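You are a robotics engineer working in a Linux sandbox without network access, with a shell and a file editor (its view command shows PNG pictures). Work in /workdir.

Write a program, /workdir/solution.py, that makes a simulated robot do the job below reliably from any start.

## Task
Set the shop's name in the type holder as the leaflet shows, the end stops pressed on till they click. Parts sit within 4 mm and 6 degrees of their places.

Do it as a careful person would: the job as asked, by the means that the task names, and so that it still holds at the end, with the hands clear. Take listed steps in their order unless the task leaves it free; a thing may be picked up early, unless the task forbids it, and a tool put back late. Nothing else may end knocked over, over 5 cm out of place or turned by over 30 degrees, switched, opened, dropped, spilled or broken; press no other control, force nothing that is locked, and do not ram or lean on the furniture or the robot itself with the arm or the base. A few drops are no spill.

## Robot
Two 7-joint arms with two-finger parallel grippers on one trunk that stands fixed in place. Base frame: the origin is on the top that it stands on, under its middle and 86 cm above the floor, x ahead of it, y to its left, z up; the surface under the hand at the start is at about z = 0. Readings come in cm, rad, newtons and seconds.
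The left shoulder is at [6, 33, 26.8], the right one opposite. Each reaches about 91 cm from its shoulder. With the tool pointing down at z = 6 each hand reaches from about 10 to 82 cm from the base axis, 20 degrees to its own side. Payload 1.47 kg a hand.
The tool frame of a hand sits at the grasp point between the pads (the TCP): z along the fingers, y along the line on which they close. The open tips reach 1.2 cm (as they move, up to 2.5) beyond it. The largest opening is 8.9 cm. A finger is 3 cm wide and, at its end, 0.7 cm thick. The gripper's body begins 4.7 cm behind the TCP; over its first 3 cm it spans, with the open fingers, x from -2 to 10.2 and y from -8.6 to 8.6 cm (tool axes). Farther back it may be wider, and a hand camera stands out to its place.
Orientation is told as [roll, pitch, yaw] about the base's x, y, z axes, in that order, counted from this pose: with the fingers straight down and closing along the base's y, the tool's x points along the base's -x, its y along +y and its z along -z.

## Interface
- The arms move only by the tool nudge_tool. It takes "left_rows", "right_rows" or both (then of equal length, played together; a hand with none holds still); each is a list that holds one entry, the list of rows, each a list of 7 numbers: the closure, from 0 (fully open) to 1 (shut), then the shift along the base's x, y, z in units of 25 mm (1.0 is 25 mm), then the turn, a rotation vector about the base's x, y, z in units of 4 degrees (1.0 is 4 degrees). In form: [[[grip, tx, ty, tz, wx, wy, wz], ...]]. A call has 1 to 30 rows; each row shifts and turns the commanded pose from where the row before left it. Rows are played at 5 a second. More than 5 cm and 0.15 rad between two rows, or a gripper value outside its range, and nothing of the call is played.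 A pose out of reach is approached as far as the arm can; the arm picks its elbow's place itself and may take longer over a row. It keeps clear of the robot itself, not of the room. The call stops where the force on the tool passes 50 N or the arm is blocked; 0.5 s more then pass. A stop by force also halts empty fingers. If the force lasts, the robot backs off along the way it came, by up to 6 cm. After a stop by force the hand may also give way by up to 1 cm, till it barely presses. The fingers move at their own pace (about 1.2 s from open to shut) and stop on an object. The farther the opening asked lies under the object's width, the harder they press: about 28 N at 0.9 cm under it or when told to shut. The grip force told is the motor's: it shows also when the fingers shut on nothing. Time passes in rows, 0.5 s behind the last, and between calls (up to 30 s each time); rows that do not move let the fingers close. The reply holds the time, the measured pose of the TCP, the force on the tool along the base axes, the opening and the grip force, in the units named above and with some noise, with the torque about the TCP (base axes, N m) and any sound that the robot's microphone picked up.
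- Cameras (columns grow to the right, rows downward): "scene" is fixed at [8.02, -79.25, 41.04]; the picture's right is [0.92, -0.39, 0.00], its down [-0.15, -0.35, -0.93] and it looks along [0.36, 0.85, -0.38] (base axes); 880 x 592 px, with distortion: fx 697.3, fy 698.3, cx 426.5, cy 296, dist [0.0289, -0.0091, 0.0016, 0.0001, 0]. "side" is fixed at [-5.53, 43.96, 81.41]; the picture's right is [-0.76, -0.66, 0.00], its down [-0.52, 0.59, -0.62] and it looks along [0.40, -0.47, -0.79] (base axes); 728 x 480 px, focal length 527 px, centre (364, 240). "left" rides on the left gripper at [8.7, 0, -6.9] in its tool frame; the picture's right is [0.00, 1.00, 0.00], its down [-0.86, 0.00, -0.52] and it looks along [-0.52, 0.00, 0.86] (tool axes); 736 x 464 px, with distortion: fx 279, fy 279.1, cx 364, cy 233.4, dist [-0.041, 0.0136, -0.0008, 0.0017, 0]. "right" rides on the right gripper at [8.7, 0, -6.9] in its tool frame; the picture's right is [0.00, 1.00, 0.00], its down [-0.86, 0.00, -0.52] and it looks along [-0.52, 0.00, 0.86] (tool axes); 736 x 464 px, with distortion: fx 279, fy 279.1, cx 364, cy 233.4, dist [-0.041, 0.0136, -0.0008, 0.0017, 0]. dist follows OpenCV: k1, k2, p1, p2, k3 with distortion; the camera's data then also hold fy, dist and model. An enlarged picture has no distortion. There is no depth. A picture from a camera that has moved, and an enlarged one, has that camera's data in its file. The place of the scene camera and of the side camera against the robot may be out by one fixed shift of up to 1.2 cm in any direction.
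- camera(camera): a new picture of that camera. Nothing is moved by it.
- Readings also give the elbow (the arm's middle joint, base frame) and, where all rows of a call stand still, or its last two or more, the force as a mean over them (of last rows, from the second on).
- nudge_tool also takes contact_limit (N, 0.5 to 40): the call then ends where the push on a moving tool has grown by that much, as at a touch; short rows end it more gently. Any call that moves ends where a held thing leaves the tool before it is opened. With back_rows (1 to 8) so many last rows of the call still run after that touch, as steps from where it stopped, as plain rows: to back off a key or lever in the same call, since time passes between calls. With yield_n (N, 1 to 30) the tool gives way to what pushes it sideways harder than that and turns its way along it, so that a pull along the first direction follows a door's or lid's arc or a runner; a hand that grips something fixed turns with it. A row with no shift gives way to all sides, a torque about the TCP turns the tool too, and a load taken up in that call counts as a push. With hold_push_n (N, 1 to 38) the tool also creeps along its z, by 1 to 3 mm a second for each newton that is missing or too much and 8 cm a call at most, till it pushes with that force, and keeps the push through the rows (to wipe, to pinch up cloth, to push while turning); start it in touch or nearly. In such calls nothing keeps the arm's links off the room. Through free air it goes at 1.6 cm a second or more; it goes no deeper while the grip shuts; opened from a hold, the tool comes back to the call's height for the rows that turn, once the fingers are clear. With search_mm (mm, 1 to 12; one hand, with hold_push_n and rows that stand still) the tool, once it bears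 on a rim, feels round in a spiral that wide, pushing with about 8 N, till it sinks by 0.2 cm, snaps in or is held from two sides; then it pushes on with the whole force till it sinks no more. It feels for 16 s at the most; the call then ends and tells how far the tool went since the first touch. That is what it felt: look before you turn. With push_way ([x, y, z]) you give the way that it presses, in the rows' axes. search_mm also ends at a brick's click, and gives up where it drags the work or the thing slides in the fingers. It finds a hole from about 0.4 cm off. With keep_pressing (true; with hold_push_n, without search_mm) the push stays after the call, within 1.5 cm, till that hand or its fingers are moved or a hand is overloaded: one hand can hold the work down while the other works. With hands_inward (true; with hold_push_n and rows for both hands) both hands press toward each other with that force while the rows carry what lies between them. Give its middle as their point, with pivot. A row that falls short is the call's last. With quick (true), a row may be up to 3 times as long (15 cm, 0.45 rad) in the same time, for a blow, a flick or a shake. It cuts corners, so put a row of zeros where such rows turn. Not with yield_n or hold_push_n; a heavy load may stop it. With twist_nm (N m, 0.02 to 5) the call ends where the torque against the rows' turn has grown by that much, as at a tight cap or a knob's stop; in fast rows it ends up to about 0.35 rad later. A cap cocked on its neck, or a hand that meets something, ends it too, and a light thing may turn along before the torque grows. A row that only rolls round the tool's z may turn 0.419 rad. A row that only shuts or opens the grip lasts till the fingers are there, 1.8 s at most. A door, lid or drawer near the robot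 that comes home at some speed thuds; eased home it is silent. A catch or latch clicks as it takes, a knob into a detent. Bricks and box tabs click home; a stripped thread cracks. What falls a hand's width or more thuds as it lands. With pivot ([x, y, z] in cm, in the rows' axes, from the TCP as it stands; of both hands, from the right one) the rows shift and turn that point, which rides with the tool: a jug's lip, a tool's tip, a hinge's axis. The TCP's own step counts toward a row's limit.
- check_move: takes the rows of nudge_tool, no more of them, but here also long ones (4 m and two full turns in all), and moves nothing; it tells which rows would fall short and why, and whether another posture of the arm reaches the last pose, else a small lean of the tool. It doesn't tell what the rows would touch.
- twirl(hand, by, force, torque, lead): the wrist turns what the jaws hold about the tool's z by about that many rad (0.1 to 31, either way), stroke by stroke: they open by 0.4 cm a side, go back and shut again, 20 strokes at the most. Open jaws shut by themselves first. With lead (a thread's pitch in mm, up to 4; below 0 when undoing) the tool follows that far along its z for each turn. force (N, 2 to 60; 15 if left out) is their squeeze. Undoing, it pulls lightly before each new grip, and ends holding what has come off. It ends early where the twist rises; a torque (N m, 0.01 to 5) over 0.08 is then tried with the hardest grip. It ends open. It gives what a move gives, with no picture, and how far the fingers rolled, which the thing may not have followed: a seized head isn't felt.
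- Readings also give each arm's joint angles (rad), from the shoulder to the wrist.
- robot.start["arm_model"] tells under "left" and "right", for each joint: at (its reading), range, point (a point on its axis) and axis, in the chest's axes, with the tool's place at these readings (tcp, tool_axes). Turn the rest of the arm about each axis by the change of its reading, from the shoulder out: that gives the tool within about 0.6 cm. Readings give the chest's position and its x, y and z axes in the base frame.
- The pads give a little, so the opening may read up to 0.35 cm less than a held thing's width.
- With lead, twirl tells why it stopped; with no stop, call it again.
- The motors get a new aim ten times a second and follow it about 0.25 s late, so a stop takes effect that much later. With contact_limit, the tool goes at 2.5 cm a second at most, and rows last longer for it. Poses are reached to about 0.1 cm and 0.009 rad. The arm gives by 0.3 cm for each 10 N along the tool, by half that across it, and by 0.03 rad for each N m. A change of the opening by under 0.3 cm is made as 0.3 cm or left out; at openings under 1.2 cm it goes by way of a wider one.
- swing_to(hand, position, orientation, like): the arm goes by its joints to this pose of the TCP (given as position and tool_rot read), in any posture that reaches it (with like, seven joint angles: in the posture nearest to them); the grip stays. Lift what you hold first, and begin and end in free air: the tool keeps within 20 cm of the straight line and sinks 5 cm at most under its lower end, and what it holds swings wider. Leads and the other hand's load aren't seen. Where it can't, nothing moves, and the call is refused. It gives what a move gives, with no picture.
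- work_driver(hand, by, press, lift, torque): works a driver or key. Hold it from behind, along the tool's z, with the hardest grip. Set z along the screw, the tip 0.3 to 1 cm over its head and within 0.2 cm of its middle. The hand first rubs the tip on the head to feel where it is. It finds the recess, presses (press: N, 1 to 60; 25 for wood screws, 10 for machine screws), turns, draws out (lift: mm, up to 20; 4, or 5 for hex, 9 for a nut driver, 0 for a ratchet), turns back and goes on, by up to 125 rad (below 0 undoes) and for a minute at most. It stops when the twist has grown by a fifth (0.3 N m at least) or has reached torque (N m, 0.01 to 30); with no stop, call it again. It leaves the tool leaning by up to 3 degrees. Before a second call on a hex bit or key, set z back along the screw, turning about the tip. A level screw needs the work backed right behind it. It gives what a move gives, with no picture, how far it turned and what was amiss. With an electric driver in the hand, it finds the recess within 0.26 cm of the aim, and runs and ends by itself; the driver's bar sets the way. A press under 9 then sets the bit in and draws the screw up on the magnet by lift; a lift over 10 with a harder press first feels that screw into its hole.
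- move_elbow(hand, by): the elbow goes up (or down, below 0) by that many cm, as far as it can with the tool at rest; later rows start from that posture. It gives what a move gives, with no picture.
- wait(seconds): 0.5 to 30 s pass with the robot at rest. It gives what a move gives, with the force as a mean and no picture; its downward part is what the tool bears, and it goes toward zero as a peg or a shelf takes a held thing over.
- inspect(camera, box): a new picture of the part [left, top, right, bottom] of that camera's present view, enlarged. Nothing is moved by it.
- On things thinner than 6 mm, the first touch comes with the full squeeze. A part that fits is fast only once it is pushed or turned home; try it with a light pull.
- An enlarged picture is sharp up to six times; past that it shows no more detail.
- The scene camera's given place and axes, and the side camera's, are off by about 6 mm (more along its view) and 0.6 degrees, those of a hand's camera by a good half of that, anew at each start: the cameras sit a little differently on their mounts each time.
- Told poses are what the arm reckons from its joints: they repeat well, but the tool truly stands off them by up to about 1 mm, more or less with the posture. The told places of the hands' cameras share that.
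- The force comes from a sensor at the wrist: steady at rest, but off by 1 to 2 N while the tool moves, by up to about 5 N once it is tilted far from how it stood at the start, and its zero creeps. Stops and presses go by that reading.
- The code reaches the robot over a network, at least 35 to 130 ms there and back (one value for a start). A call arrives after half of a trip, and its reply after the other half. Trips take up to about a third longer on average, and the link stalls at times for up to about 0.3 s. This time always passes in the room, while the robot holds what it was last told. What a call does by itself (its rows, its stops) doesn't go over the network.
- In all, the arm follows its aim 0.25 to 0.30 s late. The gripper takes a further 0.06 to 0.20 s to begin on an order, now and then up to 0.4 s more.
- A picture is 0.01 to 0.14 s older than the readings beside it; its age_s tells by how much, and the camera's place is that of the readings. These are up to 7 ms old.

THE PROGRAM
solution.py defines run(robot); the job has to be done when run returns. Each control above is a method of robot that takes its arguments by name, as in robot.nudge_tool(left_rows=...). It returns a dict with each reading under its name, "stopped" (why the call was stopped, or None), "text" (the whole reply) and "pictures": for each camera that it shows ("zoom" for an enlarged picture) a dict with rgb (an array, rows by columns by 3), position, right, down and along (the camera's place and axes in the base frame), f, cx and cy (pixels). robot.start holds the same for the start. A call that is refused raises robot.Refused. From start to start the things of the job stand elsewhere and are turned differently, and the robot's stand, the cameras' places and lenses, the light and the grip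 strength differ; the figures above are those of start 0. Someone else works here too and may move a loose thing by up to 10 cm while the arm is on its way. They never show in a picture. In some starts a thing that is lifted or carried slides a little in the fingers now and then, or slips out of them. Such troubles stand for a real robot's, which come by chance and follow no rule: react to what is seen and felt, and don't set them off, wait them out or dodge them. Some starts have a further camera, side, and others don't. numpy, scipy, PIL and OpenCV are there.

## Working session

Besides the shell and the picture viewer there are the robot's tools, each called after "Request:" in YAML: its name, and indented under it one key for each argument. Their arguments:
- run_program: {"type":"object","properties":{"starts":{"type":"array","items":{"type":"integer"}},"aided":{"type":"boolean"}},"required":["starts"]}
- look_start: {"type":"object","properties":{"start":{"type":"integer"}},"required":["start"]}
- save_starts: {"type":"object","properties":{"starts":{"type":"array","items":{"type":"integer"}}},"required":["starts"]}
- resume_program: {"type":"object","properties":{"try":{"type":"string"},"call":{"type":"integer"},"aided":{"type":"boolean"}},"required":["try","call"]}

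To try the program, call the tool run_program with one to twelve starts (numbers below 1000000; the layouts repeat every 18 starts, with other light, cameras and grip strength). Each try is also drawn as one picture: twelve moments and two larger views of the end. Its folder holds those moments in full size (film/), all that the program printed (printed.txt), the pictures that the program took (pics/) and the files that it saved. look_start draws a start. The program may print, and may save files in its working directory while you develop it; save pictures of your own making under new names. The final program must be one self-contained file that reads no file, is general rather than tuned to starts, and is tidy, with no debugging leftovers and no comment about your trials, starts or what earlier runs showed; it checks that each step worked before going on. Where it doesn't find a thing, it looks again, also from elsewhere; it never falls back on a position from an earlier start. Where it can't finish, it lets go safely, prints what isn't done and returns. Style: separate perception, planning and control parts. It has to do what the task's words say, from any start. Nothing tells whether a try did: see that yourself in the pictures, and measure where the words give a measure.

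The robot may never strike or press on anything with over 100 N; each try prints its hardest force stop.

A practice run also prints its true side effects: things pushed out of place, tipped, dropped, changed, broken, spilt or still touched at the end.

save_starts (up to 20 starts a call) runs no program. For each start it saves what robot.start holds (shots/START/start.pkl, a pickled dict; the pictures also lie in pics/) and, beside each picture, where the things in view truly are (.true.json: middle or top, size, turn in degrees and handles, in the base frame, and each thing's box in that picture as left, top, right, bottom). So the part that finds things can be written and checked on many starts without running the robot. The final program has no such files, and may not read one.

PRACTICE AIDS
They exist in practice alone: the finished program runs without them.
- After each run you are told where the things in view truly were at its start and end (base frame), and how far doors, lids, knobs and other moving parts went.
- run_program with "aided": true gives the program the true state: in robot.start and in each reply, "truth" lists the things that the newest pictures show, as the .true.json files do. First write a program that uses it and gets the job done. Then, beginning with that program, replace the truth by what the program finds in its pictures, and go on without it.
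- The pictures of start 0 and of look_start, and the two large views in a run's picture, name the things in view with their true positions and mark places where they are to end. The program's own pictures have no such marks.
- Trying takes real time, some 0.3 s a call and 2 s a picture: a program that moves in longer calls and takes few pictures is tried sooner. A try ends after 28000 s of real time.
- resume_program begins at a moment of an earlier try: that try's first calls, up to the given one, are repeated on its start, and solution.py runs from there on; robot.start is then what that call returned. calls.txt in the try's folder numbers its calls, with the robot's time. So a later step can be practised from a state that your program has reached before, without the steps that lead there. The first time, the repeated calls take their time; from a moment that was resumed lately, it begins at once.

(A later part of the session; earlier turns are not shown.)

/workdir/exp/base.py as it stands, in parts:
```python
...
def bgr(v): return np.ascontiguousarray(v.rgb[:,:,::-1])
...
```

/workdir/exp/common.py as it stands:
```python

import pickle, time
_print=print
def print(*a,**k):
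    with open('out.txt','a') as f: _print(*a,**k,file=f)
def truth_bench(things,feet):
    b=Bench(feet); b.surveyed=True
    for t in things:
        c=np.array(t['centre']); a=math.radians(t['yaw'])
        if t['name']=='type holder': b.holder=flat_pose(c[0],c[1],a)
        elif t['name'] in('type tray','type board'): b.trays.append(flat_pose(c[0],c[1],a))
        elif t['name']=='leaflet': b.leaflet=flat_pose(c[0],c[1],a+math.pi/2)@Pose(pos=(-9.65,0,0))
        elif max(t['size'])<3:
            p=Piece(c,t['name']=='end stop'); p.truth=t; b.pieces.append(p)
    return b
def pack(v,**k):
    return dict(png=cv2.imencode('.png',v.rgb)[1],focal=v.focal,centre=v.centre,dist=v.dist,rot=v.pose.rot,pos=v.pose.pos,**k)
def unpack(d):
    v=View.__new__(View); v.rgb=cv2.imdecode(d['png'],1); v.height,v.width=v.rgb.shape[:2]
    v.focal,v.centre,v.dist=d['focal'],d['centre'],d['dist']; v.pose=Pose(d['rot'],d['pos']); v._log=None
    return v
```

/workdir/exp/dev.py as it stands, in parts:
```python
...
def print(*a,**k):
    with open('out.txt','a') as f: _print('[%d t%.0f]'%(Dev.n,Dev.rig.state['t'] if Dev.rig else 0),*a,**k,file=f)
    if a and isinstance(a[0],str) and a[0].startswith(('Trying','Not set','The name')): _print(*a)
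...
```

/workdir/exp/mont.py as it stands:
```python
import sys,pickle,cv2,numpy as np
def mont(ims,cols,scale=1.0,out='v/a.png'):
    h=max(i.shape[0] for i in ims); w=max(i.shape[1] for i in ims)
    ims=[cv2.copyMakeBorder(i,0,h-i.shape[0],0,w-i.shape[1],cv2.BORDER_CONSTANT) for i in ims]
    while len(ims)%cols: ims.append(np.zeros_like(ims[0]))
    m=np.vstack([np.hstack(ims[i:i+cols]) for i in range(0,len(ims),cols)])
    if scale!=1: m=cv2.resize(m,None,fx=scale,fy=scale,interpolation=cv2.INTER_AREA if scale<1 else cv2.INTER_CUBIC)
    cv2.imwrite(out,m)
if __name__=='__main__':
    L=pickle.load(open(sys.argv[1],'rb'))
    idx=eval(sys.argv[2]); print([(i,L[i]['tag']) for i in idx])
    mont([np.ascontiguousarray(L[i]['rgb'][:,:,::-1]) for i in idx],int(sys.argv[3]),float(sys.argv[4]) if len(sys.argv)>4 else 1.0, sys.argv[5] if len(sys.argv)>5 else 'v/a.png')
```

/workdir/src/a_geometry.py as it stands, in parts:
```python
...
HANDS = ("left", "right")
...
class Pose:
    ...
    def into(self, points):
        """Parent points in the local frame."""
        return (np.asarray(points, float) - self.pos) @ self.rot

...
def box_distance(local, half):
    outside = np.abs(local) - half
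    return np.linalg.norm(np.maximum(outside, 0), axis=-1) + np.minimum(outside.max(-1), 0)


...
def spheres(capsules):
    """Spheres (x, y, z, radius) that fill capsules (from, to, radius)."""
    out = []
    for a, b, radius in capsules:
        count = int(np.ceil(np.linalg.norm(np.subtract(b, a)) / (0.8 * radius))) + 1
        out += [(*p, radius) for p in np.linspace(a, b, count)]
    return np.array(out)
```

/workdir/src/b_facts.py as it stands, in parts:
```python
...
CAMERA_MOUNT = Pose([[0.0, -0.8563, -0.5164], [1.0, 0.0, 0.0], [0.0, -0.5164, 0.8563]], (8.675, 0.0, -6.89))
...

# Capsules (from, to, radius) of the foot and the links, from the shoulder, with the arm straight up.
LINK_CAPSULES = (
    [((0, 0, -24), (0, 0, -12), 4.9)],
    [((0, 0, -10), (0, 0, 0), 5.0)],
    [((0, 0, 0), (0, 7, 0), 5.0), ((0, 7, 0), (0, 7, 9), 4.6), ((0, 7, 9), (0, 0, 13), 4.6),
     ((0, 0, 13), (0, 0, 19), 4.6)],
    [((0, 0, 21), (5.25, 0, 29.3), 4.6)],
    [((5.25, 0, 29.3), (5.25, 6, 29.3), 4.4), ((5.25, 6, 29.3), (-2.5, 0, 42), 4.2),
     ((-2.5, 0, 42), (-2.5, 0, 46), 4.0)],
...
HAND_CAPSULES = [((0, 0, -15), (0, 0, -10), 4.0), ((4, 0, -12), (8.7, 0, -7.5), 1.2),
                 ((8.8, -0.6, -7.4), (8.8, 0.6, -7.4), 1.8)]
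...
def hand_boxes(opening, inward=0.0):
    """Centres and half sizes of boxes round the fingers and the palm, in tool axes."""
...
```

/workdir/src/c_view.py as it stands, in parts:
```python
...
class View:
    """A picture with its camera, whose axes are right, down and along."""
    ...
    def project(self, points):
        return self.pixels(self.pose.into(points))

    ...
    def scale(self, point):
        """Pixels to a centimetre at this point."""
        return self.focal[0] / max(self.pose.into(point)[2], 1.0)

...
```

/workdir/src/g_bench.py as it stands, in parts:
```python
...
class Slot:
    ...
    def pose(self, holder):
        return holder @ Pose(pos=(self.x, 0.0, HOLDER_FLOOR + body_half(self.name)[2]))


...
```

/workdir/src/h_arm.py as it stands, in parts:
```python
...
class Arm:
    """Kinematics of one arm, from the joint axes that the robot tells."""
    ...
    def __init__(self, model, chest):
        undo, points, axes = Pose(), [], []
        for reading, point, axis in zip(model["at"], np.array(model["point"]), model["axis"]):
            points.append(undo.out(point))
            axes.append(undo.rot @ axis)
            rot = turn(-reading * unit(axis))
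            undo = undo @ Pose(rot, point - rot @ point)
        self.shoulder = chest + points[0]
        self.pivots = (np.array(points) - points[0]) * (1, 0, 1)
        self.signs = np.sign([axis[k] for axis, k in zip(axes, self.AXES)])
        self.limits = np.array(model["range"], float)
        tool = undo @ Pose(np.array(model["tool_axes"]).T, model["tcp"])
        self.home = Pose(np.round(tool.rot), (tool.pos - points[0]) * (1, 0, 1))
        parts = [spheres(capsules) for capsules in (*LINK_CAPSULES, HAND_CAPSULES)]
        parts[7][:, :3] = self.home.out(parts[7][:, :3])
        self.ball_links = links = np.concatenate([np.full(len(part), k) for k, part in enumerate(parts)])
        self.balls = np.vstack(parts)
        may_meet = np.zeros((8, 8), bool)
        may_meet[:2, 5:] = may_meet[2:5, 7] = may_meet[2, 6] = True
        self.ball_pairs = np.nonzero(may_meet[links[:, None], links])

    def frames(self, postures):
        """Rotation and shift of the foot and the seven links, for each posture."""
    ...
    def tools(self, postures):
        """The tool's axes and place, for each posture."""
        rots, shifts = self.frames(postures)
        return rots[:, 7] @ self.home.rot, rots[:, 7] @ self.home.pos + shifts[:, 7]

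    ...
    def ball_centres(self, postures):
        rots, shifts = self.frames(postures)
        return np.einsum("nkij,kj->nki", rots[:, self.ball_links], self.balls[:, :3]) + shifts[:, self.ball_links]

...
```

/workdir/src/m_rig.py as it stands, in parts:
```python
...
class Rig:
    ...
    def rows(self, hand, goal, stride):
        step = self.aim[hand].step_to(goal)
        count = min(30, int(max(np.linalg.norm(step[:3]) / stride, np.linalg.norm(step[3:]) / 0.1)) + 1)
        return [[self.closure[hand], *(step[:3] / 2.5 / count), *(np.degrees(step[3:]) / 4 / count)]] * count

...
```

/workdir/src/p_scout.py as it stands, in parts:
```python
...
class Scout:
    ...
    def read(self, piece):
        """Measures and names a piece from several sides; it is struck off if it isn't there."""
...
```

```bash
cd /workdir && grep CASE runs/015_start0/out.txt | sed -E 's/^\[[0-9]+ t[0-9]+\] //; s/np.float64//g; s/np.True_/T/g; s/np.False_/F/g; s/True/T/g; s/False/F/g' | cut -c1-330
```

```text
CASE 0 [-0.28 -1.17  0.85  3.02  0.82  1.24  1.48] [(0.25, T), (0.5, T), (0.75, T), (0.9, T), (1.0, F)] [((0.1), F), ((0.19), T), ['every row is in reach']]
CASE 1 [-2.81  1.57  2.04  3.08 -0.94  1.36 -0.88] [(0.25, T), (0.5, T), (0.75, F), (0.9, F), (1.0, F)] [((0.07), F), ((0.22), F), ((0.31), F), ["left hand would fall short: row 4, 5, 6 (row 4: the arm would meet the robot's body; short by 1.3 cm and 0.07 rad; another posture of the arm reaches the last pose)"]]
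CASE 2 [-2.01 -0.57  0.8   2.72 -2.66 -0.93 -0.08] [(0.25, T), (0.5, T), (0.75, T), (0.9, T), (1.0, F)] [((0.08), F), ((0.2), F), ((0.36), F), ['every row is in reach']]
CASE 3 [-1.68 -1.73  0.95  2.97  0.94  2.06 -1.32] [(0.25, T), (0.5, T), (0.75, T), (0.9, F), (1.0, F)] [((0.06), F), ((0.22), F), ((0.36), F), ['every row is in reach']]
CASE 4 [ 0.75 -0.65  0.34  2.89 -2.69 -0.92 -0.08] [(0.25, T), (0.5, T), (0.75, F), (0.9, F), (1.0, F)] [((0.1), F), ((0.2), F), ((0.36), F), ['every row is in reach']]
CASE 5 [ 0.11 -0.51  1.89  2.91  1.56 -0.29  0.4 ] [(0.25, F), (0.5, F), (0.75, F), (0.9, F), (1.0, F)] [((0.08), F), ((0.2), F), ((0.34), F), ['every row is in reach']]
CASE 6 [-1.13 -0.62  1.72  3.01  1.56 -0.17  1.43] [(0.25, F), (0.5, F), (0.75, F), (0.9, F), (1.0, F)] [((0.08), F), ((0.2), F), ((0.35), F), ["left hand would fall short: row 11, 12, 13, 14, 15, 16, 17, 18, 19, 20, 21, 22, 23, 24, 25 (row 11: the arm would meet the robot's body; short by 1.1 cm and 0.07 rad; another posture of
CASE 7 [ 1.78 -0.7   0.87  3.01 -0.34  1.33  1.81] [(0.25, T), (0.5, T), (0.75, T), (0.9, T), (1.0, F)] [((0.07), F), ((0.19), T), ['every row is in reach']]
CASE 8 [-2.09 -0.54  0.5   3.03 -2.28 -0.99  0.92] [(0.25, T), (0.5, F), (0.75, F), (0.9, F), (1.0, F)] [((0.08), F), ((0.22), F), ((0.35), F), ['every row is in reach']]
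CASE 9 [ 0.86 -1.05  1.    3.01  0.65  1.07  2.34] [(0.25, T), (0.5, T), (0.75, T), (0.9, F), (1.0, F)] [((0.08), F), ((0.18), F), ((0.36), F), ['every row is in reach']]
CASE 10 [-2.58 -0.93  0.86  2.87 -2.4  -0.81  2.72] [(0.25, T), (0.5, T), (0.75, T), (0.9, T), (1.0, F)] [((0.08), F), ((0.2), F), ((0.36), F), ['every row is in reach']]
CASE 11 [ 0.32 -0.71  1.02  2.91  1.73 -0.49  2.64] [(0.25, T), (0.5, T), (0.75, F), (0.9, F), (1.0, F)] [((0.1), F), ((0.19), F), ((0.34), F), ['every row is in reach']]
CASE 12 [-0.97  0.51  1.48  2.85 -2.49 -0.51  1.43] [(0.25, T), (0.5, T), (0.75, T), (0.9, T), (1.0, F)] [((0.07), F), ((0.19), F), ((0.35), F), ["left hand would fall short: row 1, 2, 3 (row 1: the arm would meet the robot's body; short by 0.7 cm and 0.035 rad; another posture of the arm reaches the last pose)"]]
CASE 13 [-1.76 -0.07  1.32  2.77 -2.71 -0.77  2.36] [(0.25, T), (0.5, F), (0.75, F), (0.9, F), (1.0, F)] [((0.09), F), ((0.2), F), ((0.35), T), ['every row is in reach']]
CASE 14 [-1.4  -1.09  0.36  2.97  0.64  1.56  2.44] [(0.25, T), (0.5, T), (0.75, T), (0.9, T), (1.0, F)] [((0.07), F), ((0.19), F), ((0.36), F), ['every row is in reach']]
CASE 15 [ 0.57 -0.45  0.72  2.97 -2.46 -0.38 -1.49] [(0.25, T), (0.5, T), (0.75, T), (0.9, T), (1.0, F)] [((0.07), F), ((0.19), F), ((0.35), F), ['every row is in reach']]
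CASE 16 [-1.48 -0.95  0.48  3.03 -2.34 -0.78  2.84] [(0.25, T), (0.5, T), (0.75, T), (0.9, F), (1.0, F)] [((0.08), F), ((0.21), F), ((0.25), F), ["left hand would fall short: row 6 (row 6: the arm would meet the robot's body; short by 1.4 cm and 0.052 rad; another posture of the arm reaches the last pose)"]]
CASE 17 [-1.6   0.55  1.93  3.01 -1.29  1.88 -0.02] [(0.25, T), (0.5, F), (0.75, F), (0.9, F), (1.0, F)] [((0.08), F), ((0.24), F), ((0.29), F), ['every row is in reach']]
CASE 18 [-0.49  0.54  1.17  2.83 -2.66 -0.82  1.04] [(0.25, T), (0.5, F), (0.75, F), (0.9, F), (1.0, F)] [((0.08), F), ((0.2), F), ((0.36), F), ['every row is in reach']]
CASE 19 [ 0.6  -0.85  1.12  3.   -2.6  -0.27  2.29] [(0.25, T), (0.5, F), (0.75, F), (0.9, F), (1.0, F)] [((0.07), F), ((0.19), F), ((0.35), F), ["left hand would fall short: row 4, 5, 6, 7, 8, 9 (row 4: the arm would meet the robot's body; short by 1.4 cm and 0.07 rad; no clear posture reaches the last pose from here; it does w
CASE 20 [-0.94 -0.89 -0.07  3.04 -2.71 -0.59  2.36] [(0.25, T), (0.5, T), (0.75, T), (0.9, T), (1.0, F)] [((0.08), F), ((0.2), T), ['every row is in reach']]
CASE 21 [-2.13  0.7   1.8   2.72 -0.52  1.68 -2.72] [(0.25, F), (0.5, F), (0.75, F), (0.9, F), (1.0, F)] [((0.11), F), ((0.21), F), ((0.34), F), ['every row is in reach']]
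CASE 22 [-0.45  0.04 -0.39  2.73  0.31  1.47  2.5 ] [(0.25, T), (0.5, T), (0.75, T), (0.9, T), (1.0, F)] [((0.54), F), ((0.54), F), ((0.54), F), ["left hand would fall short: row 2, 3 (row 2: the arm would meet the robot's body; short by 0.4 cm and 0.035 rad; no clear posture reaches the last pose from here; it does with the too
```

```bash
cd /workdir && cat > exp/t_sw.py <<'E'
exec(open('/workdir/exp/base.py').read())
np.set_printoptions(precision=2,suppress=True,linewidth=200)
R=pickle.load(open('runs/014_start0/rows.pkl','rb'))+pickle.load(open('runs/015_start0/rows.pkl','rb'))
st=pickle.load(open('shots/0/start.pkl','rb'))
arm=Arm(st['arm_model']['left'],np.array(st['chest position']))
R=[r for r in R if r['hand']=='left']
ok=np.array([r['ok'] for r in R]); Q=np.array([r['b'] if r['ok'] else r['q'] for r in R]); print(len(R),(~ok).sum())
rots,sh=arm.frames(Q); tr,tp=arm.tools(Q)
P={}
for z in(0,-5,-10,-15,-20): P['t%d'%z]=tp+tr[:,:,2]*z
P['cam']=tp+tr@CAMERA_MOUNT.pos
for k in range(3,7): P['p%d'%k]=np.einsum('nij,j->ni',rots[:,k],arm.pivots[k])+sh[:,k]
P['mid']=(P['p3']+P['p5'])/2
S=arm.shoulder
def seg(p,a,b):
    d=b-a; t=np.clip(((p-a)*d).sum(-1)/(d*d).sum(-1),0,1); return np.linalg.norm(p-a-t[...,None]*d,axis=-1)
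F={}
for n,p in P.items():
    F[n,'col']=seg(p,S*(1,1,0),S); F[n,'sh']=np.linalg.norm(p-S,axis=1); F[n,'up']=seg(p,S,P['p3']); F[n,'mast']=np.linalg.norm(p[:,:2],axis=1)
    F[n,'z']=p[:,2]; F[n,'-z']=-p[:,2]
for k in range(7): F['j',k]=Q[:,k]; F['-j',k]=-Q[:,k]; F['-a',k]=-abs(Q[:,k]); F['a',k]=abs(Q[:,k])
res=sorted((((v[~ok]<v[ok].min()).sum(),(v[~ok]<np.percentile(v[ok],3)).sum(),str(k),v[ok].min()) for k,v in F.items()),reverse=True)
for r in res[:8]: print(r)
for r in sorted(res,key=lambda r:-r[1])[:8]: print(r)
# picture: wrist centre and tcp relative to the shoulder
im=np.full((700,1400,3),255,np.uint8)
for k in np.argsort(~ok):
    c=(0,160,0) if ok[k] else (0,0,255)
    cv2.circle(im,(int(350+Q[k,4]*110),int(420-Q[k,5]*130)),3,c,-1)
    cv2.circle(im,(int(1050+Q[k,2]*110),int(700-(Q[k,3]-2.2)*700)),3,c,-1)
cv2.imwrite('v/sw.png',im)
E
python3 exp/t_sw.py
```

```text
596 167
(np.int64(12), np.int64(34), "('cam', 'up')", np.float64(11.34704935962958))
(np.int64(12), np.int64(34), "('cam', 'sh')", np.float64(11.34704935962958))
(np.int64(7), np.int64(17), "('p3', 'z')", np.float64(27.66465798739356))
(np.int64(6), np.int64(34), "('t-10', 'col')", np.float64(13.966519281778078))
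(np.int64(6), np.int64(19), "('t-10', 'up')", np.float64(14.10598383118786))
(np.int64(6), np.int64(19), "('t-10', 'sh')", np.float64(14.10598383118786))
(np.int64(6), np.int64(17), "('-a', 1)", np.float64(-1.667))
(np.int64(6), np.int64(10), "('j', 1)", np.float64(-1.454))
(np.int64(4), np.int64(47), "('t-15', 'col')", np.float64(11.971882845796506))
(np.int64(4), np.int64(47), "('p6', 'col')", np.float64(11.983138969269293))
(np.int64(4), np.int64(41), "('t-20', 'col')", np.float64(10.298741905469898))
(np.int64(4), np.int64(40), "('t-20', 'up')", np.float64(10.298741905469898))
(np.int64(4), np.int64(40), "('t-20', 'sh')", np.float64(10.298741905469898))
(np.int64(0), np.int64(40), "('cam', 'col')", np.float64(8.831219497316878))
(np.int64(12), np.int64(34), "('cam', 'up')", np.float64(11.34704935962958))
(np.int64(12), np.int64(34), "('cam', 'sh')", np.float64(11.34704935962958))
```

View /workdir/v/sw.png

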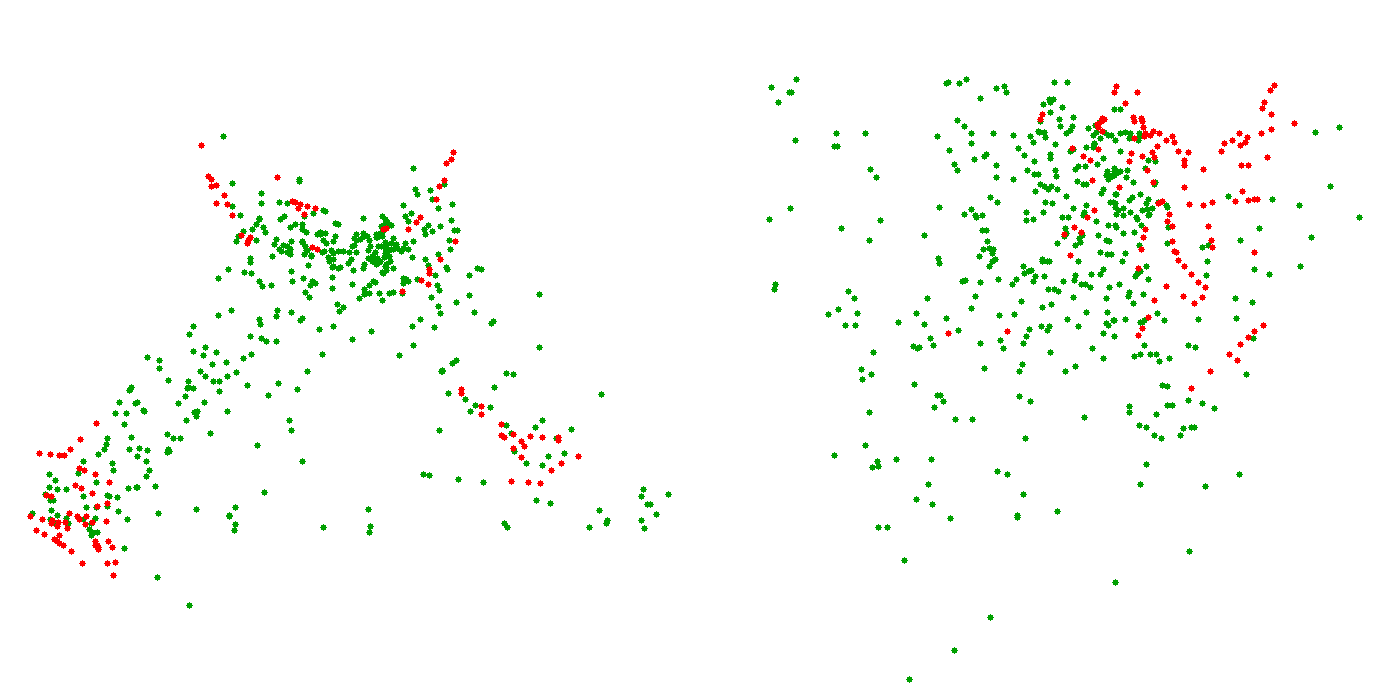

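```bash
cd /workdir && cat > exp/t_sw.py <<'E'
exec(open('/workdir/exp/base.py').read())
np.set_printoptions(precision=2,suppress=True,linewidth=200)
R=pickle.load(open('runs/014_start0/rows.pkl','rb'))+pickle.load(open('runs/015_start0/rows.pkl','rb'))
st=pickle.load(open('shots/0/start.pkl','rb'))
arm=Arm(st['arm_model']['left'],np.array(st['chest position']))
R=[r for r in R if r['hand']=='left']
ok=np.array([r['ok'] for r in R]); Q=np.array([r['b'] if r['ok'] else r['q'] for r in R]); print(len(R),(~ok).sum(),arm.signs)
L=arm.ball_links; rad=arm.balls[:,3]; B0=arm.balls.copy(); res=[]
for flips in itertools.product((1,-1),repeat=3):
    arm.balls=B0.copy()
    for l,f in zip((2,4,5),flips): arm.balls[L==l,1]*=f
    if flips[2]<0: arm.balls[L==6,1]*=-1
    C=arm.ball_centres(Q); D=np.linalg.norm(C[:,:,None]-C[:,None],axis=3)-rad[:,None]-rad
    for i in range(8):
        for j in range(i+3,8):
            v=D[:,L==i][:,:,L==j].min((1,2))
            res.append(((v[~ok]<np.percentile(v[ok],1)).sum(),(v[~ok]<v[ok].min()).sum(),flips,(i,j),np.sort(v[ok])[:5],np.percentile(v[~ok],[0,25,50,75])))
for r in sorted(res,key=lambda r:-r[0])[:16]: print(r)
E
python3 exp/t_sw.py
```

```text
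596 167 [-1.  1. -1.  1. -1.  1. -1.]
(np.int64(76), np.int64(51), (-1, 1, 1), (2, 7), array([1.11, 1.7 , 2.13, 2.15, 2.17]), array([-2.68,  0.29,  3.7 ,  7.78]))
(np.int64(76), np.int64(51), (-1, 1, -1), (2, 7), array([1.11, 1.7 , 2.13, 2.15, 2.17]), array([-2.68,  0.29,  3.7 ,  7.78]))
(np.int64(76), np.int64(51), (-1, -1, 1), (2, 7), array([1.11, 1.7 , 2.13, 2.15, 2.17]), array([-2.68,  0.29,  3.7 ,  7.78]))
(np.int64(76), np.int64(51), (-1, -1, -1), (2, 7), array([1.11, 1.7 , 2.13, 2.15, 2.17]), array([-2.68,  0.29,  3.7 ,  7.78]))
(np.int64(67), np.int64(39), (-1, 1, 1), (2, 6), array([0.25, 0.54, 0.72, 0.83, 0.91]), array([-4.04,  0.46,  1.54,  4.17]))
(np.int64(67), np.int64(39), (-1, -1, 1), (2, 6), array([0.25, 0.54, 0.72, 0.83, 0.91]), array([-4.04,  0.46,  1.54,  4.17]))
(np.int64(65), np.int64(39), (-1, 1, -1), (2, 6), array([0.25, 0.54, 0.72, 0.83, 0.91]), array([-4.04,  0.46,  1.91,  3.76]))
(np.int64(65), np.int64(39), (-1, -1, -1), (2, 6), array([0.25, 0.54, 0.72, 0.83, 0.91]), array([-4.04,  0.46,  1.91,  3.76]))
(np.int64(63), np.int64(41), (-1, 1, -1), (2, 5), array([1.2 , 1.63, 1.84, 1.94, 2.3 ]), array([-4.14,  1.32,  3.45,  5.98]))
(np.int64(63), np.int64(41), (-1, -1, -1), (2, 5), array([1.2 , 1.63, 1.84, 1.94, 2.3 ]), array([-4.14,  1.32,  3.45,  5.98]))
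(np.int64(36), np.int64(23), (1, 1, 1), (3, 7), array([20.58, 20.74, 21.16, 21.23, 21.27]), array([17.24, 21.61, 24.39, 28.57]))
(np.int64(36), np.int64(23), (1, 1, -1), (3, 7), array([20.58, 20.74, 21.16, 21.23, 21.27]), array([17.24, 21.61, 24.39, 28.57]))
(np.int64(36), np.int64(23), (1, -1, 1), (3, 7), array([20.58, 20.74, 21.16, 21.23, 21.27]), array([17.24, 21.61, 24.39, 28.57]))
(np.int64(36), np.int64(23), (1, -1, -1), (3, 7), array([20.58, 20.74, 21.16, 21.23, 21.27]), array([17.24, 21.61, 24.39, 28.57]))
(np.int64(36), np.int64(23), (-1, 1, 1), (3, 7), array([20.58, 20.74, 21.16, 21.23, 21.27]), array([17.24, 21.61, 24.39, 28.57]))
(np.int64(36), np.int64(23), (-1, 1, -1), (3, 7), array([20.58, 20.74, 21.16, 21.23, 21.27]), array([17.24, 21.61, 24.39, 28.57]))
```

```bash
cd /workdir && cat > exp/t_arm.py <<'E'
exec(open('/workdir/exp/base.py').read())
print(sorted(glob.glob('/workdir/runs/015_start0/film/*'))[:30])
st=pickle.load(open('shots/0/start.pkl','rb'))
ims=[]
for cam in('scene','side'):
  v=View(st['pictures'][cam]); im=cv2.resize(bgr(v),None,fx=1,fy=1)
  for h in HANDS:
    arm=Arm(st['arm_model'][h],np.array(st['chest position'])); L=arm.ball_links
    C=arm.ball_centres(np.array(st[h+'_joint angles']))[0]
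    for c,r,l in zip(C,arm.balls[:,3],L):
        if v.pose.into(c)[2]>5 and l in(2,4,5): cv2.circle(im,tuple(v.project(c).astype(int).tolist()),int(r*v.scale(c)),{2:(0,0,255),4:(0,255,0),5:(255,0,0)}[l],1)
  ims.append(cv2.resize(im,(880,592)))
cv2.imwrite('v/arm.png',np.hstack(ims))
E
python3 exp/t_arm.py
```

```text
['/workdir/runs/015_start0/film/00_232s.png', '/workdir/runs/015_start0/film/01_245s.png', '/workdir/runs/015_start0/film/02_259s.png', '/workdir/runs/015_start0/film/03_273s.png', '/workdir/runs/015_start0/film/04_290s.png', '/workdir/runs/015_start0/film/05_307s.png', '/workdir/runs/015_start0/film/06_343s.png', '/workdir/runs/015_start0/film/07_361s.png', '/workdir/runs/015_start0/film/08_381s.png', '/workdir/runs/015_start0/film/09_403s.png', '/workdir/runs/015_start0/film/10_425s.png', '/workdir/runs/015_start0/film/11_440s.png']
```

View /workdir/v/arm.png

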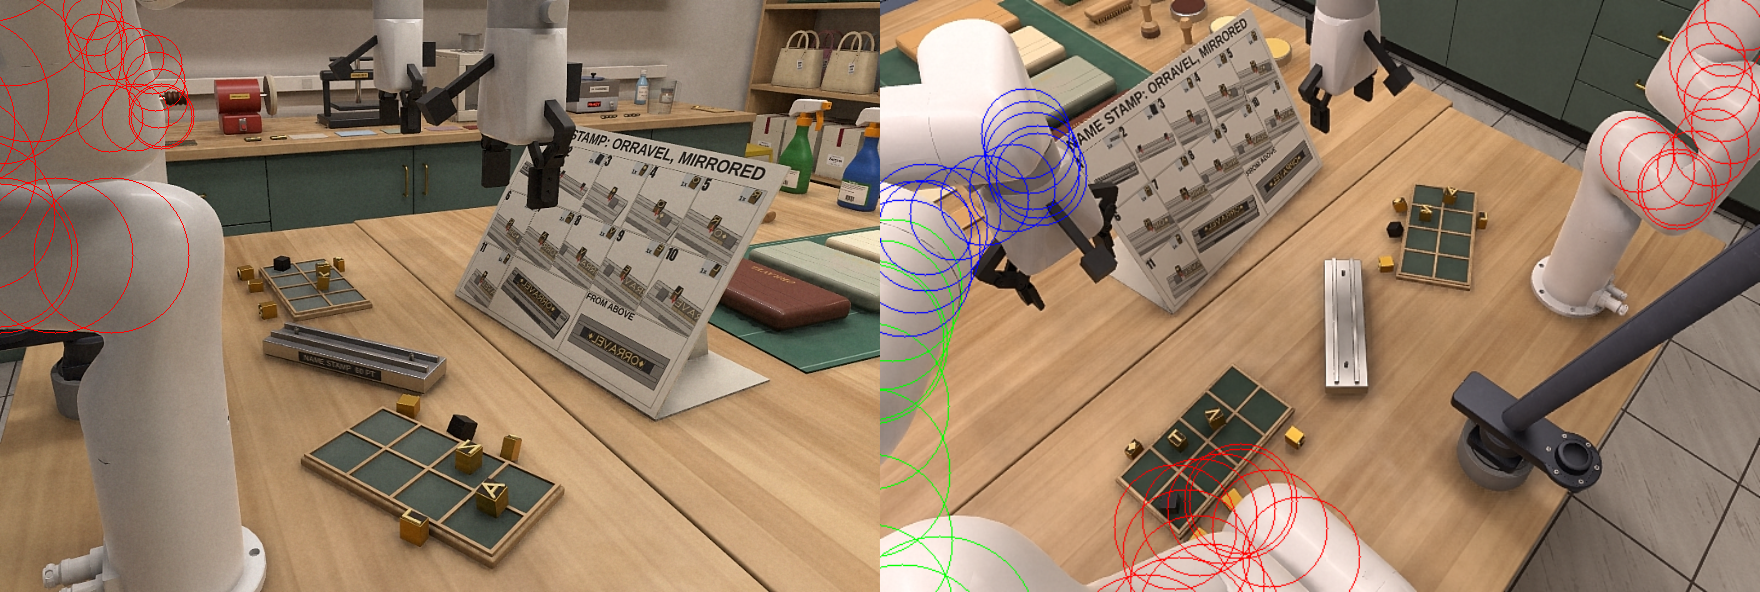

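View /workdir/runs/015_start0/film.png

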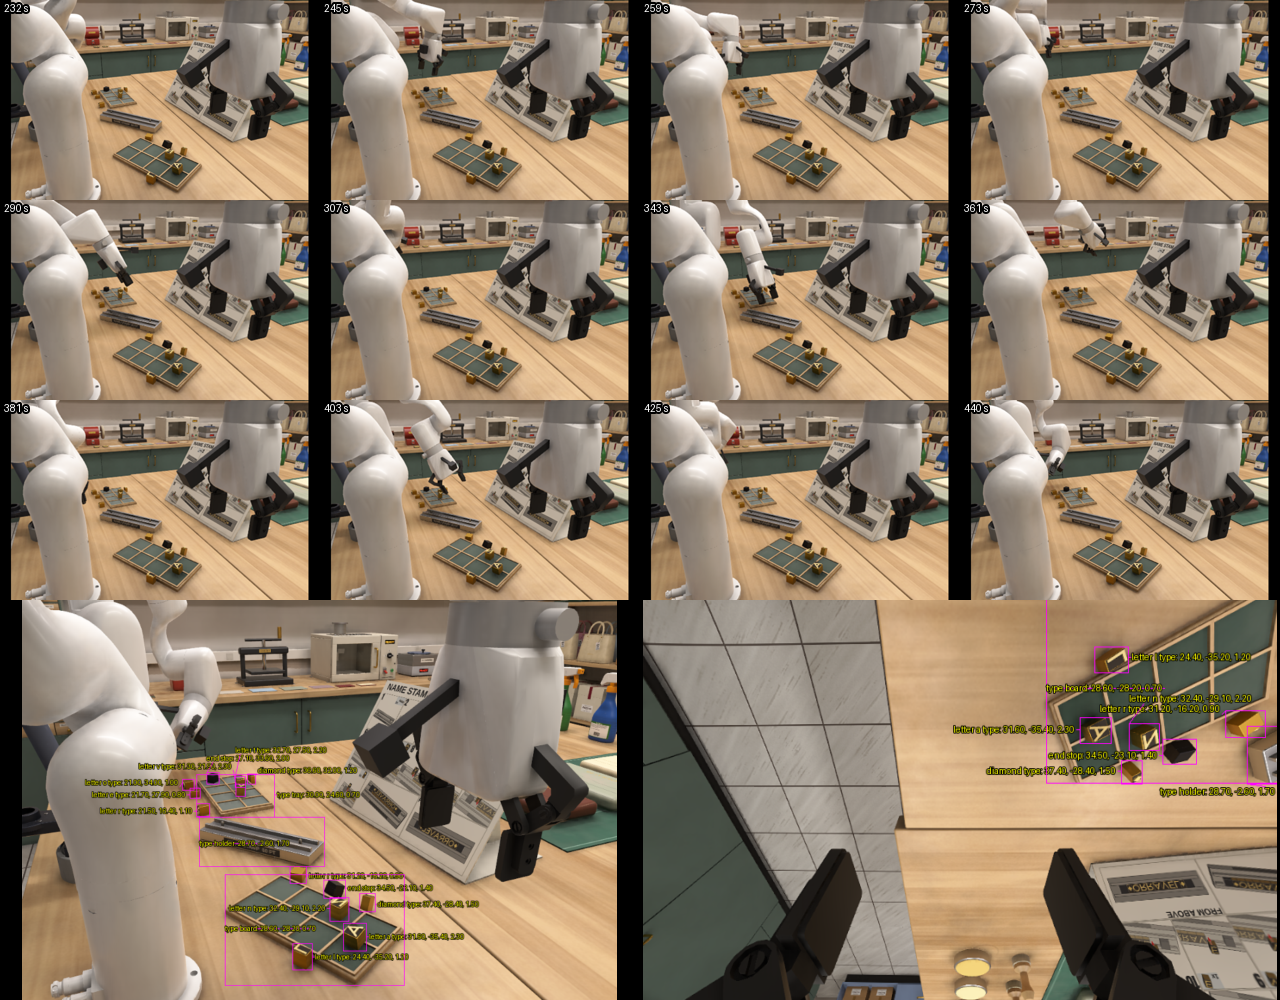

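```bash
cd /workdir && cat > exp/t_arm.py <<'E'
exec(open('/workdir/exp/base.py').read())
ims=[]
for s in range(18):
  st=pickle.load(open(f'shots/{s}/start.pkl','rb'))
  if s<3: print([(h,Arm(st['arm_model'][h],np.array(st['chest position'])).signs) for h in HANDS], list(st['pictures']))
  if 'side' not in st['pictures'] or len(ims)>=4: continue
  for flip in (1,-1):
    v=View(st['pictures']['side']); im=bgr(v)
    for h in HANDS:
      arm=Arm(st['arm_model'][h],np.array(st['chest position'])); L=arm.ball_links
      if h=='left': arm.balls[L<7,1]*=flip
      C=arm.ball_centres(np.array(st[h+'_joint angles']))[0]
      for c,r,l in zip(C,arm.balls[:,3],L):
        if v.pose.into(c)[2]>5 and l in(2,4,5): cv2.circle(im,tuple(v.project(c).astype(int).tolist()),int(r*v.scale(c)),{2:(0,0,255),4:(0,255,0),5:(255,0,0)}[l],1)
    ims.append(cv2.resize(im,(728,480)))
cv2.imwrite('v/arm.png',np.vstack([np.hstack(ims[:2]),np.hstack(ims[2:4])]))
E
python3 exp/t_arm.py
```

```text
[('left', array([-1.,  1., -1.,  1., -1.,  1., -1.])), ('right', array([1., 1., 1., 1., 1., 1., 1.]))] ['scene', 'right', 'left', 'side']
[('left', array([-1.,  1., -1.,  1., -1.,  1., -1.])), ('right', array([1., 1., 1., 1., 1., 1., 1.]))] ['scene', 'right', 'left', 'side']
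[('left', array([-1.,  1., -1.,  1., -1.,  1., -1.])), ('right', array([1., 1., 1., 1., 1., 1., 1.]))] ['scene', 'right', 'left', 'side']
```

View /workdir/v/arm.png

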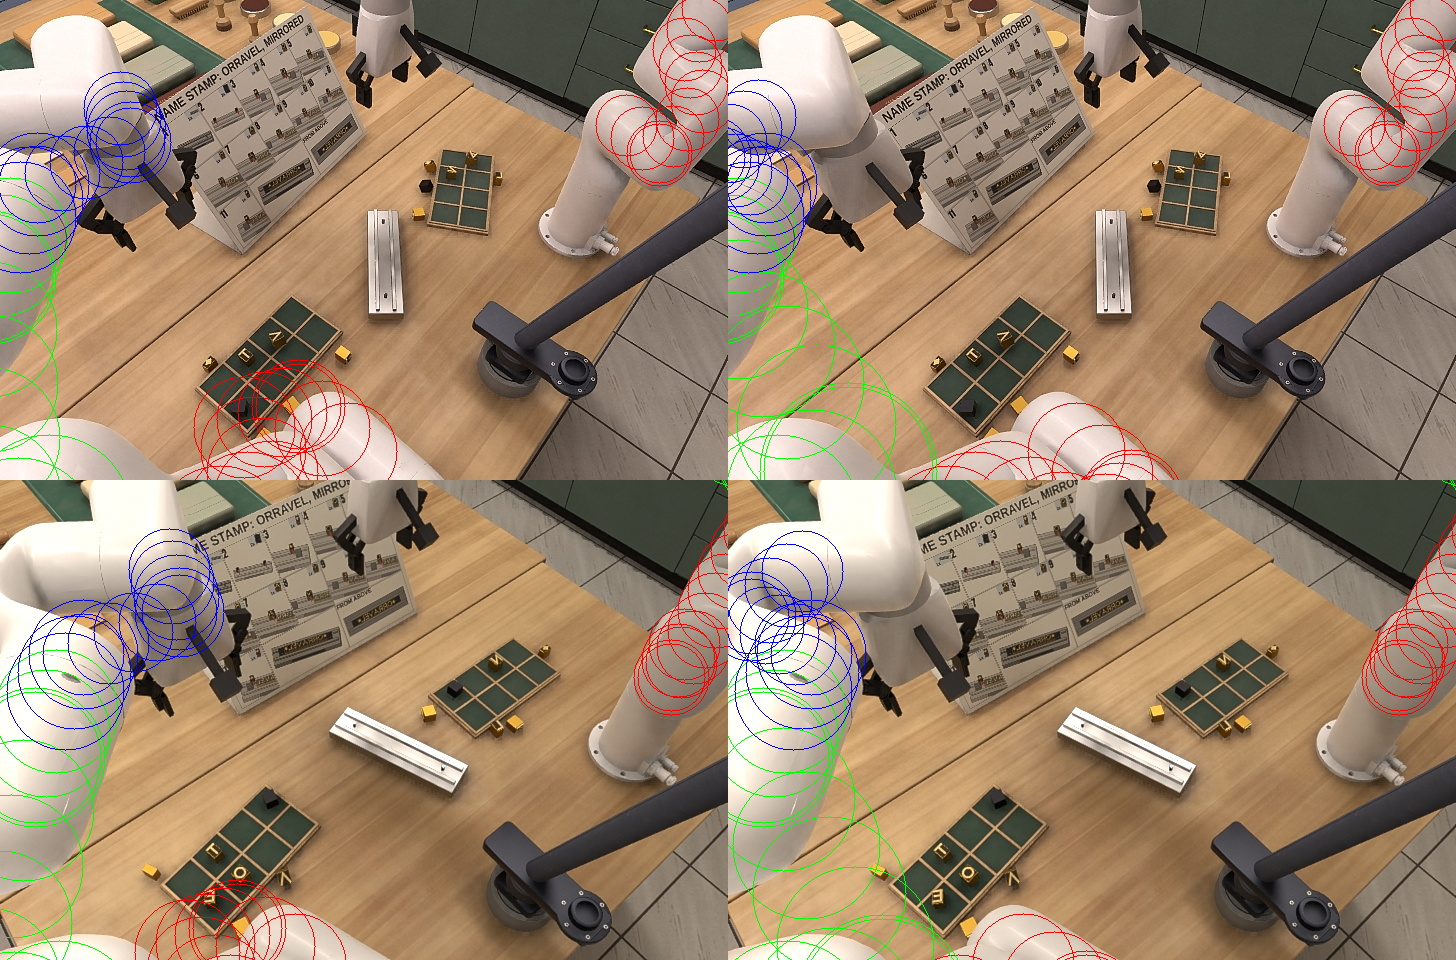

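```bash
cd /workdir && python3 - <<'E'
import re
p='src/b_facts.py'; s=open(p).read()
s=s.replace("((5.25, 0, 29.3), (5.25, 6, 29.3), 4.4), ((5.25, 6, 29.3), (-2.5, 0, 42), 4.2)","((5.25, 0, 29.3), (5.25, -6, 29.3), 4.4), ((5.25, -6, 29.3), (-2.5, 0, 42), 4.2)")
s=s.replace("# Capsules (from, to, radius) of the foot and the links, from the shoulder, with the arm straight up.","# Capsules (from, to, radius) of the right arm's foot and links, from the shoulder, with the arm straight up.\n# The left arm is its mirror image.")
open(p,'w').write(s)
p='src/h_arm.py'; s=open(p).read()
s=s.replace("""        parts = [spheres(capsules) for capsules in (*LINK_CAPSULES, HAND_CAPSULES)]
""","""        parts = [spheres(capsules) * (1, self.signs[0], 1, 1) for capsules in (*LINK_CAPSULES, HAND_CAPSULES)]
""")
open(p,'w').write(s)
E
cat > exp/t_sw.py <<'E'
exec(open('/workdir/exp/base.py').read())
np.set_printoptions(precision=2,suppress=True,linewidth=200)
R=pickle.load(open('runs/014_start0/rows.pkl','rb'))+pickle.load(open('runs/015_start0/rows.pkl','rb'))
st=pickle.load(open('shots/0/start.pkl','rb'))
arm=Arm(st['arm_model']['left'],np.array(st['chest position']))
R=[r for r in R if r['hand']=='left']
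ok=np.array([r['ok'] for r in R]); Q=np.array([r['b'] if r['ok'] else r['q'] for r in R]); A=np.array([r['a'] for r in R])
L=arm.ball_links; rad=arm.balls[:,3]
def feats(Q):
    C=arm.ball_centres(Q); D=np.linalg.norm(C[:,:,None]-C[:,None],axis=3)-rad[:,None]-rad; F={}
    for i in range(8):
        for j in range(i+2,8): F[i,j]=D[:,L==i][:,:,L==j].min((1,2))
    rots,places=arm.tools(Q); c,h=hand_boxes(8.89)
    for i in range(6):
        loc=np.einsum('nbi,nij->nbj',C[:,L==i]-places[:,None],rots)
        F[i,'f']=(box_distance(loc[:,:,None]-c,h)-rad[L==i][:,None]).min((1,2))
    return F
F=feats(Q); FA=feats(A)
FP={k:np.min([feats(A+s*(Q-A))[k] for s in (.2,.4,.6,.8,1)],0) for k in [(2,5),(2,6),(2,7),(2,'f'),(1,5),(1,6),(1,7),(1,'f'),(0,'f'),(0,7),(2,4)]}
for k in FP: print(k,np.sort(F[k][ok])[:8],np.sort(FP[k][ok])[:4],np.percentile(F[k][~ok],[0,10,25,50,75,90]))
g=np.min([F[k] for k in FP if k!=(2,4)],0); gp=np.min([FP[k] for k in FP if k!=(2,4)],0)
for t in (0,.5,1,1.5,2,2.5,3,4): print(t,(g[ok]<t).sum(),(g[~ok]<t).sum(),(gp[ok]<t).sum(),(gp[~ok]<t).sum())
for k in np.nonzero(~ok&(gp>1.5))[0]: print(A[k],Q[k],[(n,round(F[n][k],1)) for n in sorted(FP,key=lambda n:F[n][k])[:3]])
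E
python3 exp/t_sw.py | sed 's/np.float64//g'
```

```text
(2, 5) [1.2  1.63 1.84 1.94 2.3  2.42 2.46 2.57] [0.46 1.2  1.63 1.84] [-4.14 -0.46  1.32  3.45  5.98  7.77]
(2, 6) [0.25 0.54 0.72 0.83 0.91 0.94 1.02 1.28] [0.23 0.25 0.54 0.72] [-4.04 -1.63  0.46  1.91  3.76  8.54]
(2, 7) [1.11 1.7  2.13 2.15 2.17 2.23 2.4  2.42] [1.02 1.11 1.7  2.13] [-2.68 -0.71  0.29  3.7   7.78 10.85]
(2, 'f') [0.11 0.89 1.05 1.16 2.09 2.14 2.17 2.28] [0.11 0.81 0.89 1.05] [-0.24  1.85  2.95  6.01 10.06 16.05]
(1, 5) [2.42 2.57 2.84 2.94 3.02 3.11 3.31 3.43] [2.42 2.57 2.84 2.91] [ 2.35  4.93  6.26  8.75 12.53 14.98]
(1, 6) [0.94 1.66 2.63 3.03 3.94 4.04 4.4  4.58] [0.94 1.66 2.63 3.03] [ 0.87  3.29  5.72  7.61  8.79 10.89]
(1, 7) [1.78 2.86 2.98 3.19 3.22 3.39 3.45 3.54] [1.78 2.52 2.68 2.86] [ 1.76  3.62  4.29  6.34  9.25 15.04]
(1, 'f') [2.78 2.84 2.84 2.86 2.92 2.95 2.97 3.  ] [2.25 2.25 2.28 2.34] [ 3.01  3.46  4.75  6.22  9.47 16.34]
(0, 'f') [2.48 2.78 2.93 2.93 2.95 3.   3.21 3.24] [2.2  2.38 2.45 2.47] [ 2.46  3.11  5.18  6.5   9.89 15.92]
(0, 7) [3.41 3.55 3.67 3.89 4.08 4.38 4.42 4.43] [3.09 3.19 3.27 3.41] [ 3.72  4.21  6.17  7.85 10.72 16.82]
(2, 4) [2.   2.01 2.03 2.03 2.03 2.03 2.03 2.06] [2.   2.01 2.03 2.03] [0.76 1.51 2.32 2.57 2.57 2.57]
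0 0 82 0 83
0.5 2 106 4 116
1 8 135 12 140
1.5 16 142 20 144
2 28 150 36 151
2.5 41 153 61 153
3 61 166 91 166
4 113 167 174 167
[-1.33 -0.59  1.01  2.57  0.39  1.31 -1.33] [-0.29 -1.17  0.85  3.02  0.82  1.24  1.48] [((2, 4), (2.4)), ((2, 5), (2.6)), ((2, 6), (3.8))]
[ 1.49 -0.96  0.53  3.01  0.36  0.97  2.32] [ 1.78 -0.7   0.87  3.01 -0.34  1.33  1.81] [((2, 4), (2.4)), ((2, 5), (2.7)), ((1, 'f'), (3.3))]
[ 0.98 -0.75  0.19  2.98  1.29  0.74  0.92] [ 0.86 -1.05  1.    3.01  0.65  1.07  2.34] [((2, 5), (1.9)), ((2, 4), (2.4)), ((2, 6), (3.4))]
[ 0.57 -0.49  0.82  2.74  0.24  1.4   2.68] [-0.45  0.04 -0.39  2.73  0.31  1.47  2.5 ] [((2, 4), (2.6)), ((0, 'f'), (2.9)), ((1, 7), (3.7))]
[-1.26 -0.54  0.95  2.58  0.34  1.29 -1.28] [-0.28 -1.17  0.85  3.02  0.82  1.24  1.48] [((2, 4), (2.4)), ((2, 5), (2.6)), ((2, 6), (3.8))]
[-0.42 -1.15  0.9   2.97  0.81  1.28  1.18] [-0.28 -1.17  0.85  3.02  0.82  1.24  1.48] [((2, 4), (2.4)), ((2, 5), (2.6)), ((2, 6), (3.8))]
[-0.42 -1.15  0.9   2.97  0.81  1.28  1.18] [-0.19 -1.09  0.76  3.03  0.72  1.15  1.56] [((2, 4), (2.3)), ((2, 5), (3.0)), ((2, 6), (4.2))]
[-2.74  1.28  1.91  2.87 -0.89  1.46 -0.82] [-2.78  1.42  1.97  2.97 -0.91  1.41 -0.85] [((2, 5), (1.7)), ((2, 4), (2.3)), ((2, 6), (3.4))]
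[ 0.49 -0.44  0.08  2.78 -2.42 -0.77 -0.16] [ 0.65 -0.54  0.19  2.83 -2.57 -0.84 -0.1 ] [((2, 7), (1.7)), ((2, 4), (2.6)), ((2, 6), (4.3))]
[ 1.46 -0.98  0.56  3.01  0.39  0.98  2.29] [ 1.78 -0.7   0.87  3.01 -0.34  1.33  1.81] [((2, 4), (2.4)), ((2, 5), (2.7)), ((1, 'f'), (3.3))]
[ 1.73 -0.74  0.86  3.01 -0.25  1.29  1.84] [ 1.78 -0.7   0.87  3.01 -0.34  1.33  1.81] [((2, 4), (2.4)), ((2, 5), (2.7)), ((1, 'f'), (3.3))]
[ 1.73 -0.74  0.86  3.01 -0.25  1.29  1.84] [ 1.73 -0.75  0.94  3.01 -0.29  1.31  1.76] [((2, 5), (2.2)), ((2, 4), (2.4)), ((1, 'f'), (3.3))]
[ 0.96 -0.76  0.21  2.99  1.31  0.75  0.92] [ 0.86 -1.05  1.    3.01  0.65  1.07  2.34] [((2, 5), (1.9)), ((2, 4), (2.4)), ((2, 6), (3.4))]
[ 0.88 -0.98  0.8   3.    0.82  0.99  1.98] [ 0.87 -1.02  0.92  3.01  0.71  1.04  2.2 ] [((2, 4), (2.5)), ((2, 5), (2.5)), ((2, 6), (3.8))]
[ 0.88 -0.98  0.8   3.    0.82  0.99  1.98] [ 0.86 -1.05  1.    3.01  0.65  1.07  2.34] [((2, 5), (1.9)), ((2, 4), (2.4)), ((2, 6), (3.4))]
[ 0.88 -0.98  0.8   3.    0.82  0.99  1.98] [ 0.81 -1.12  1.06  3.    0.73  1.12  2.28] [((2, 5), (1.8)), ((2, 4), (2.4)), ((2, 6), (3.2))]
[ 0.88 -0.98  0.8   3.    0.82  0.99  1.98] [ 0.98 -0.93  0.84  3.03  0.47  0.99  2.48] [((2, 4), (2.3)), ((2, 5), (2.5)), ((2, 6), (4.2))]
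[-1.96  0.29  1.07  2.62 -0.23  1.61 -2.18] [-2.04  0.41  1.29  2.65 -0.31  1.63 -2.29] [((2, 7), (1.7)), ((2, 4), (2.6)), ((0, 'f'), (2.8))]
[ 0.55 -0.5   0.84  2.74  0.25  1.4   2.67] [-0.45  0.04 -0.39  2.73  0.31  1.47  2.5 ] [((2, 4), (2.6)), ((0, 'f'), (2.8)), ((1, 7), (3.7))]
[-0.43 -0.02 -0.19  2.73  0.3   1.46  2.52] [-0.45  0.04 -0.39  2.73  0.31  1.47  2.5 ] [((2, 4), (2.6)), ((0, 'f'), (2.8)), ((1, 7), (3.7))]
[-0.43 -0.02 -0.19  2.73  0.3   1.46  2.52] [ 0.09  0.06 -0.92  2.72  0.33  1.48  2.48] [((2, 4), (2.6)), ((0, 'f'), (2.8)), ((1, 7), (3.7))]
[-0.43 -0.02 -0.19  2.73  0.3   1.46  2.52] [ 0.09  0.06 -0.92  2.72  0.33  1.48  2.48] [((2, 4), (2.6)), ((0, 'f'), (2.8)), ((1, 7), (3.7))]
[-0.43 -0.02 -0.19  2.73  0.3   1.46  2.52] [ 0.09  0.06 -0.92  2.72  0.33  1.48  2.48] [((2, 4), (2.6)), ((0, 'f'), (2.8)), ((1, 7), (3.7))]
```

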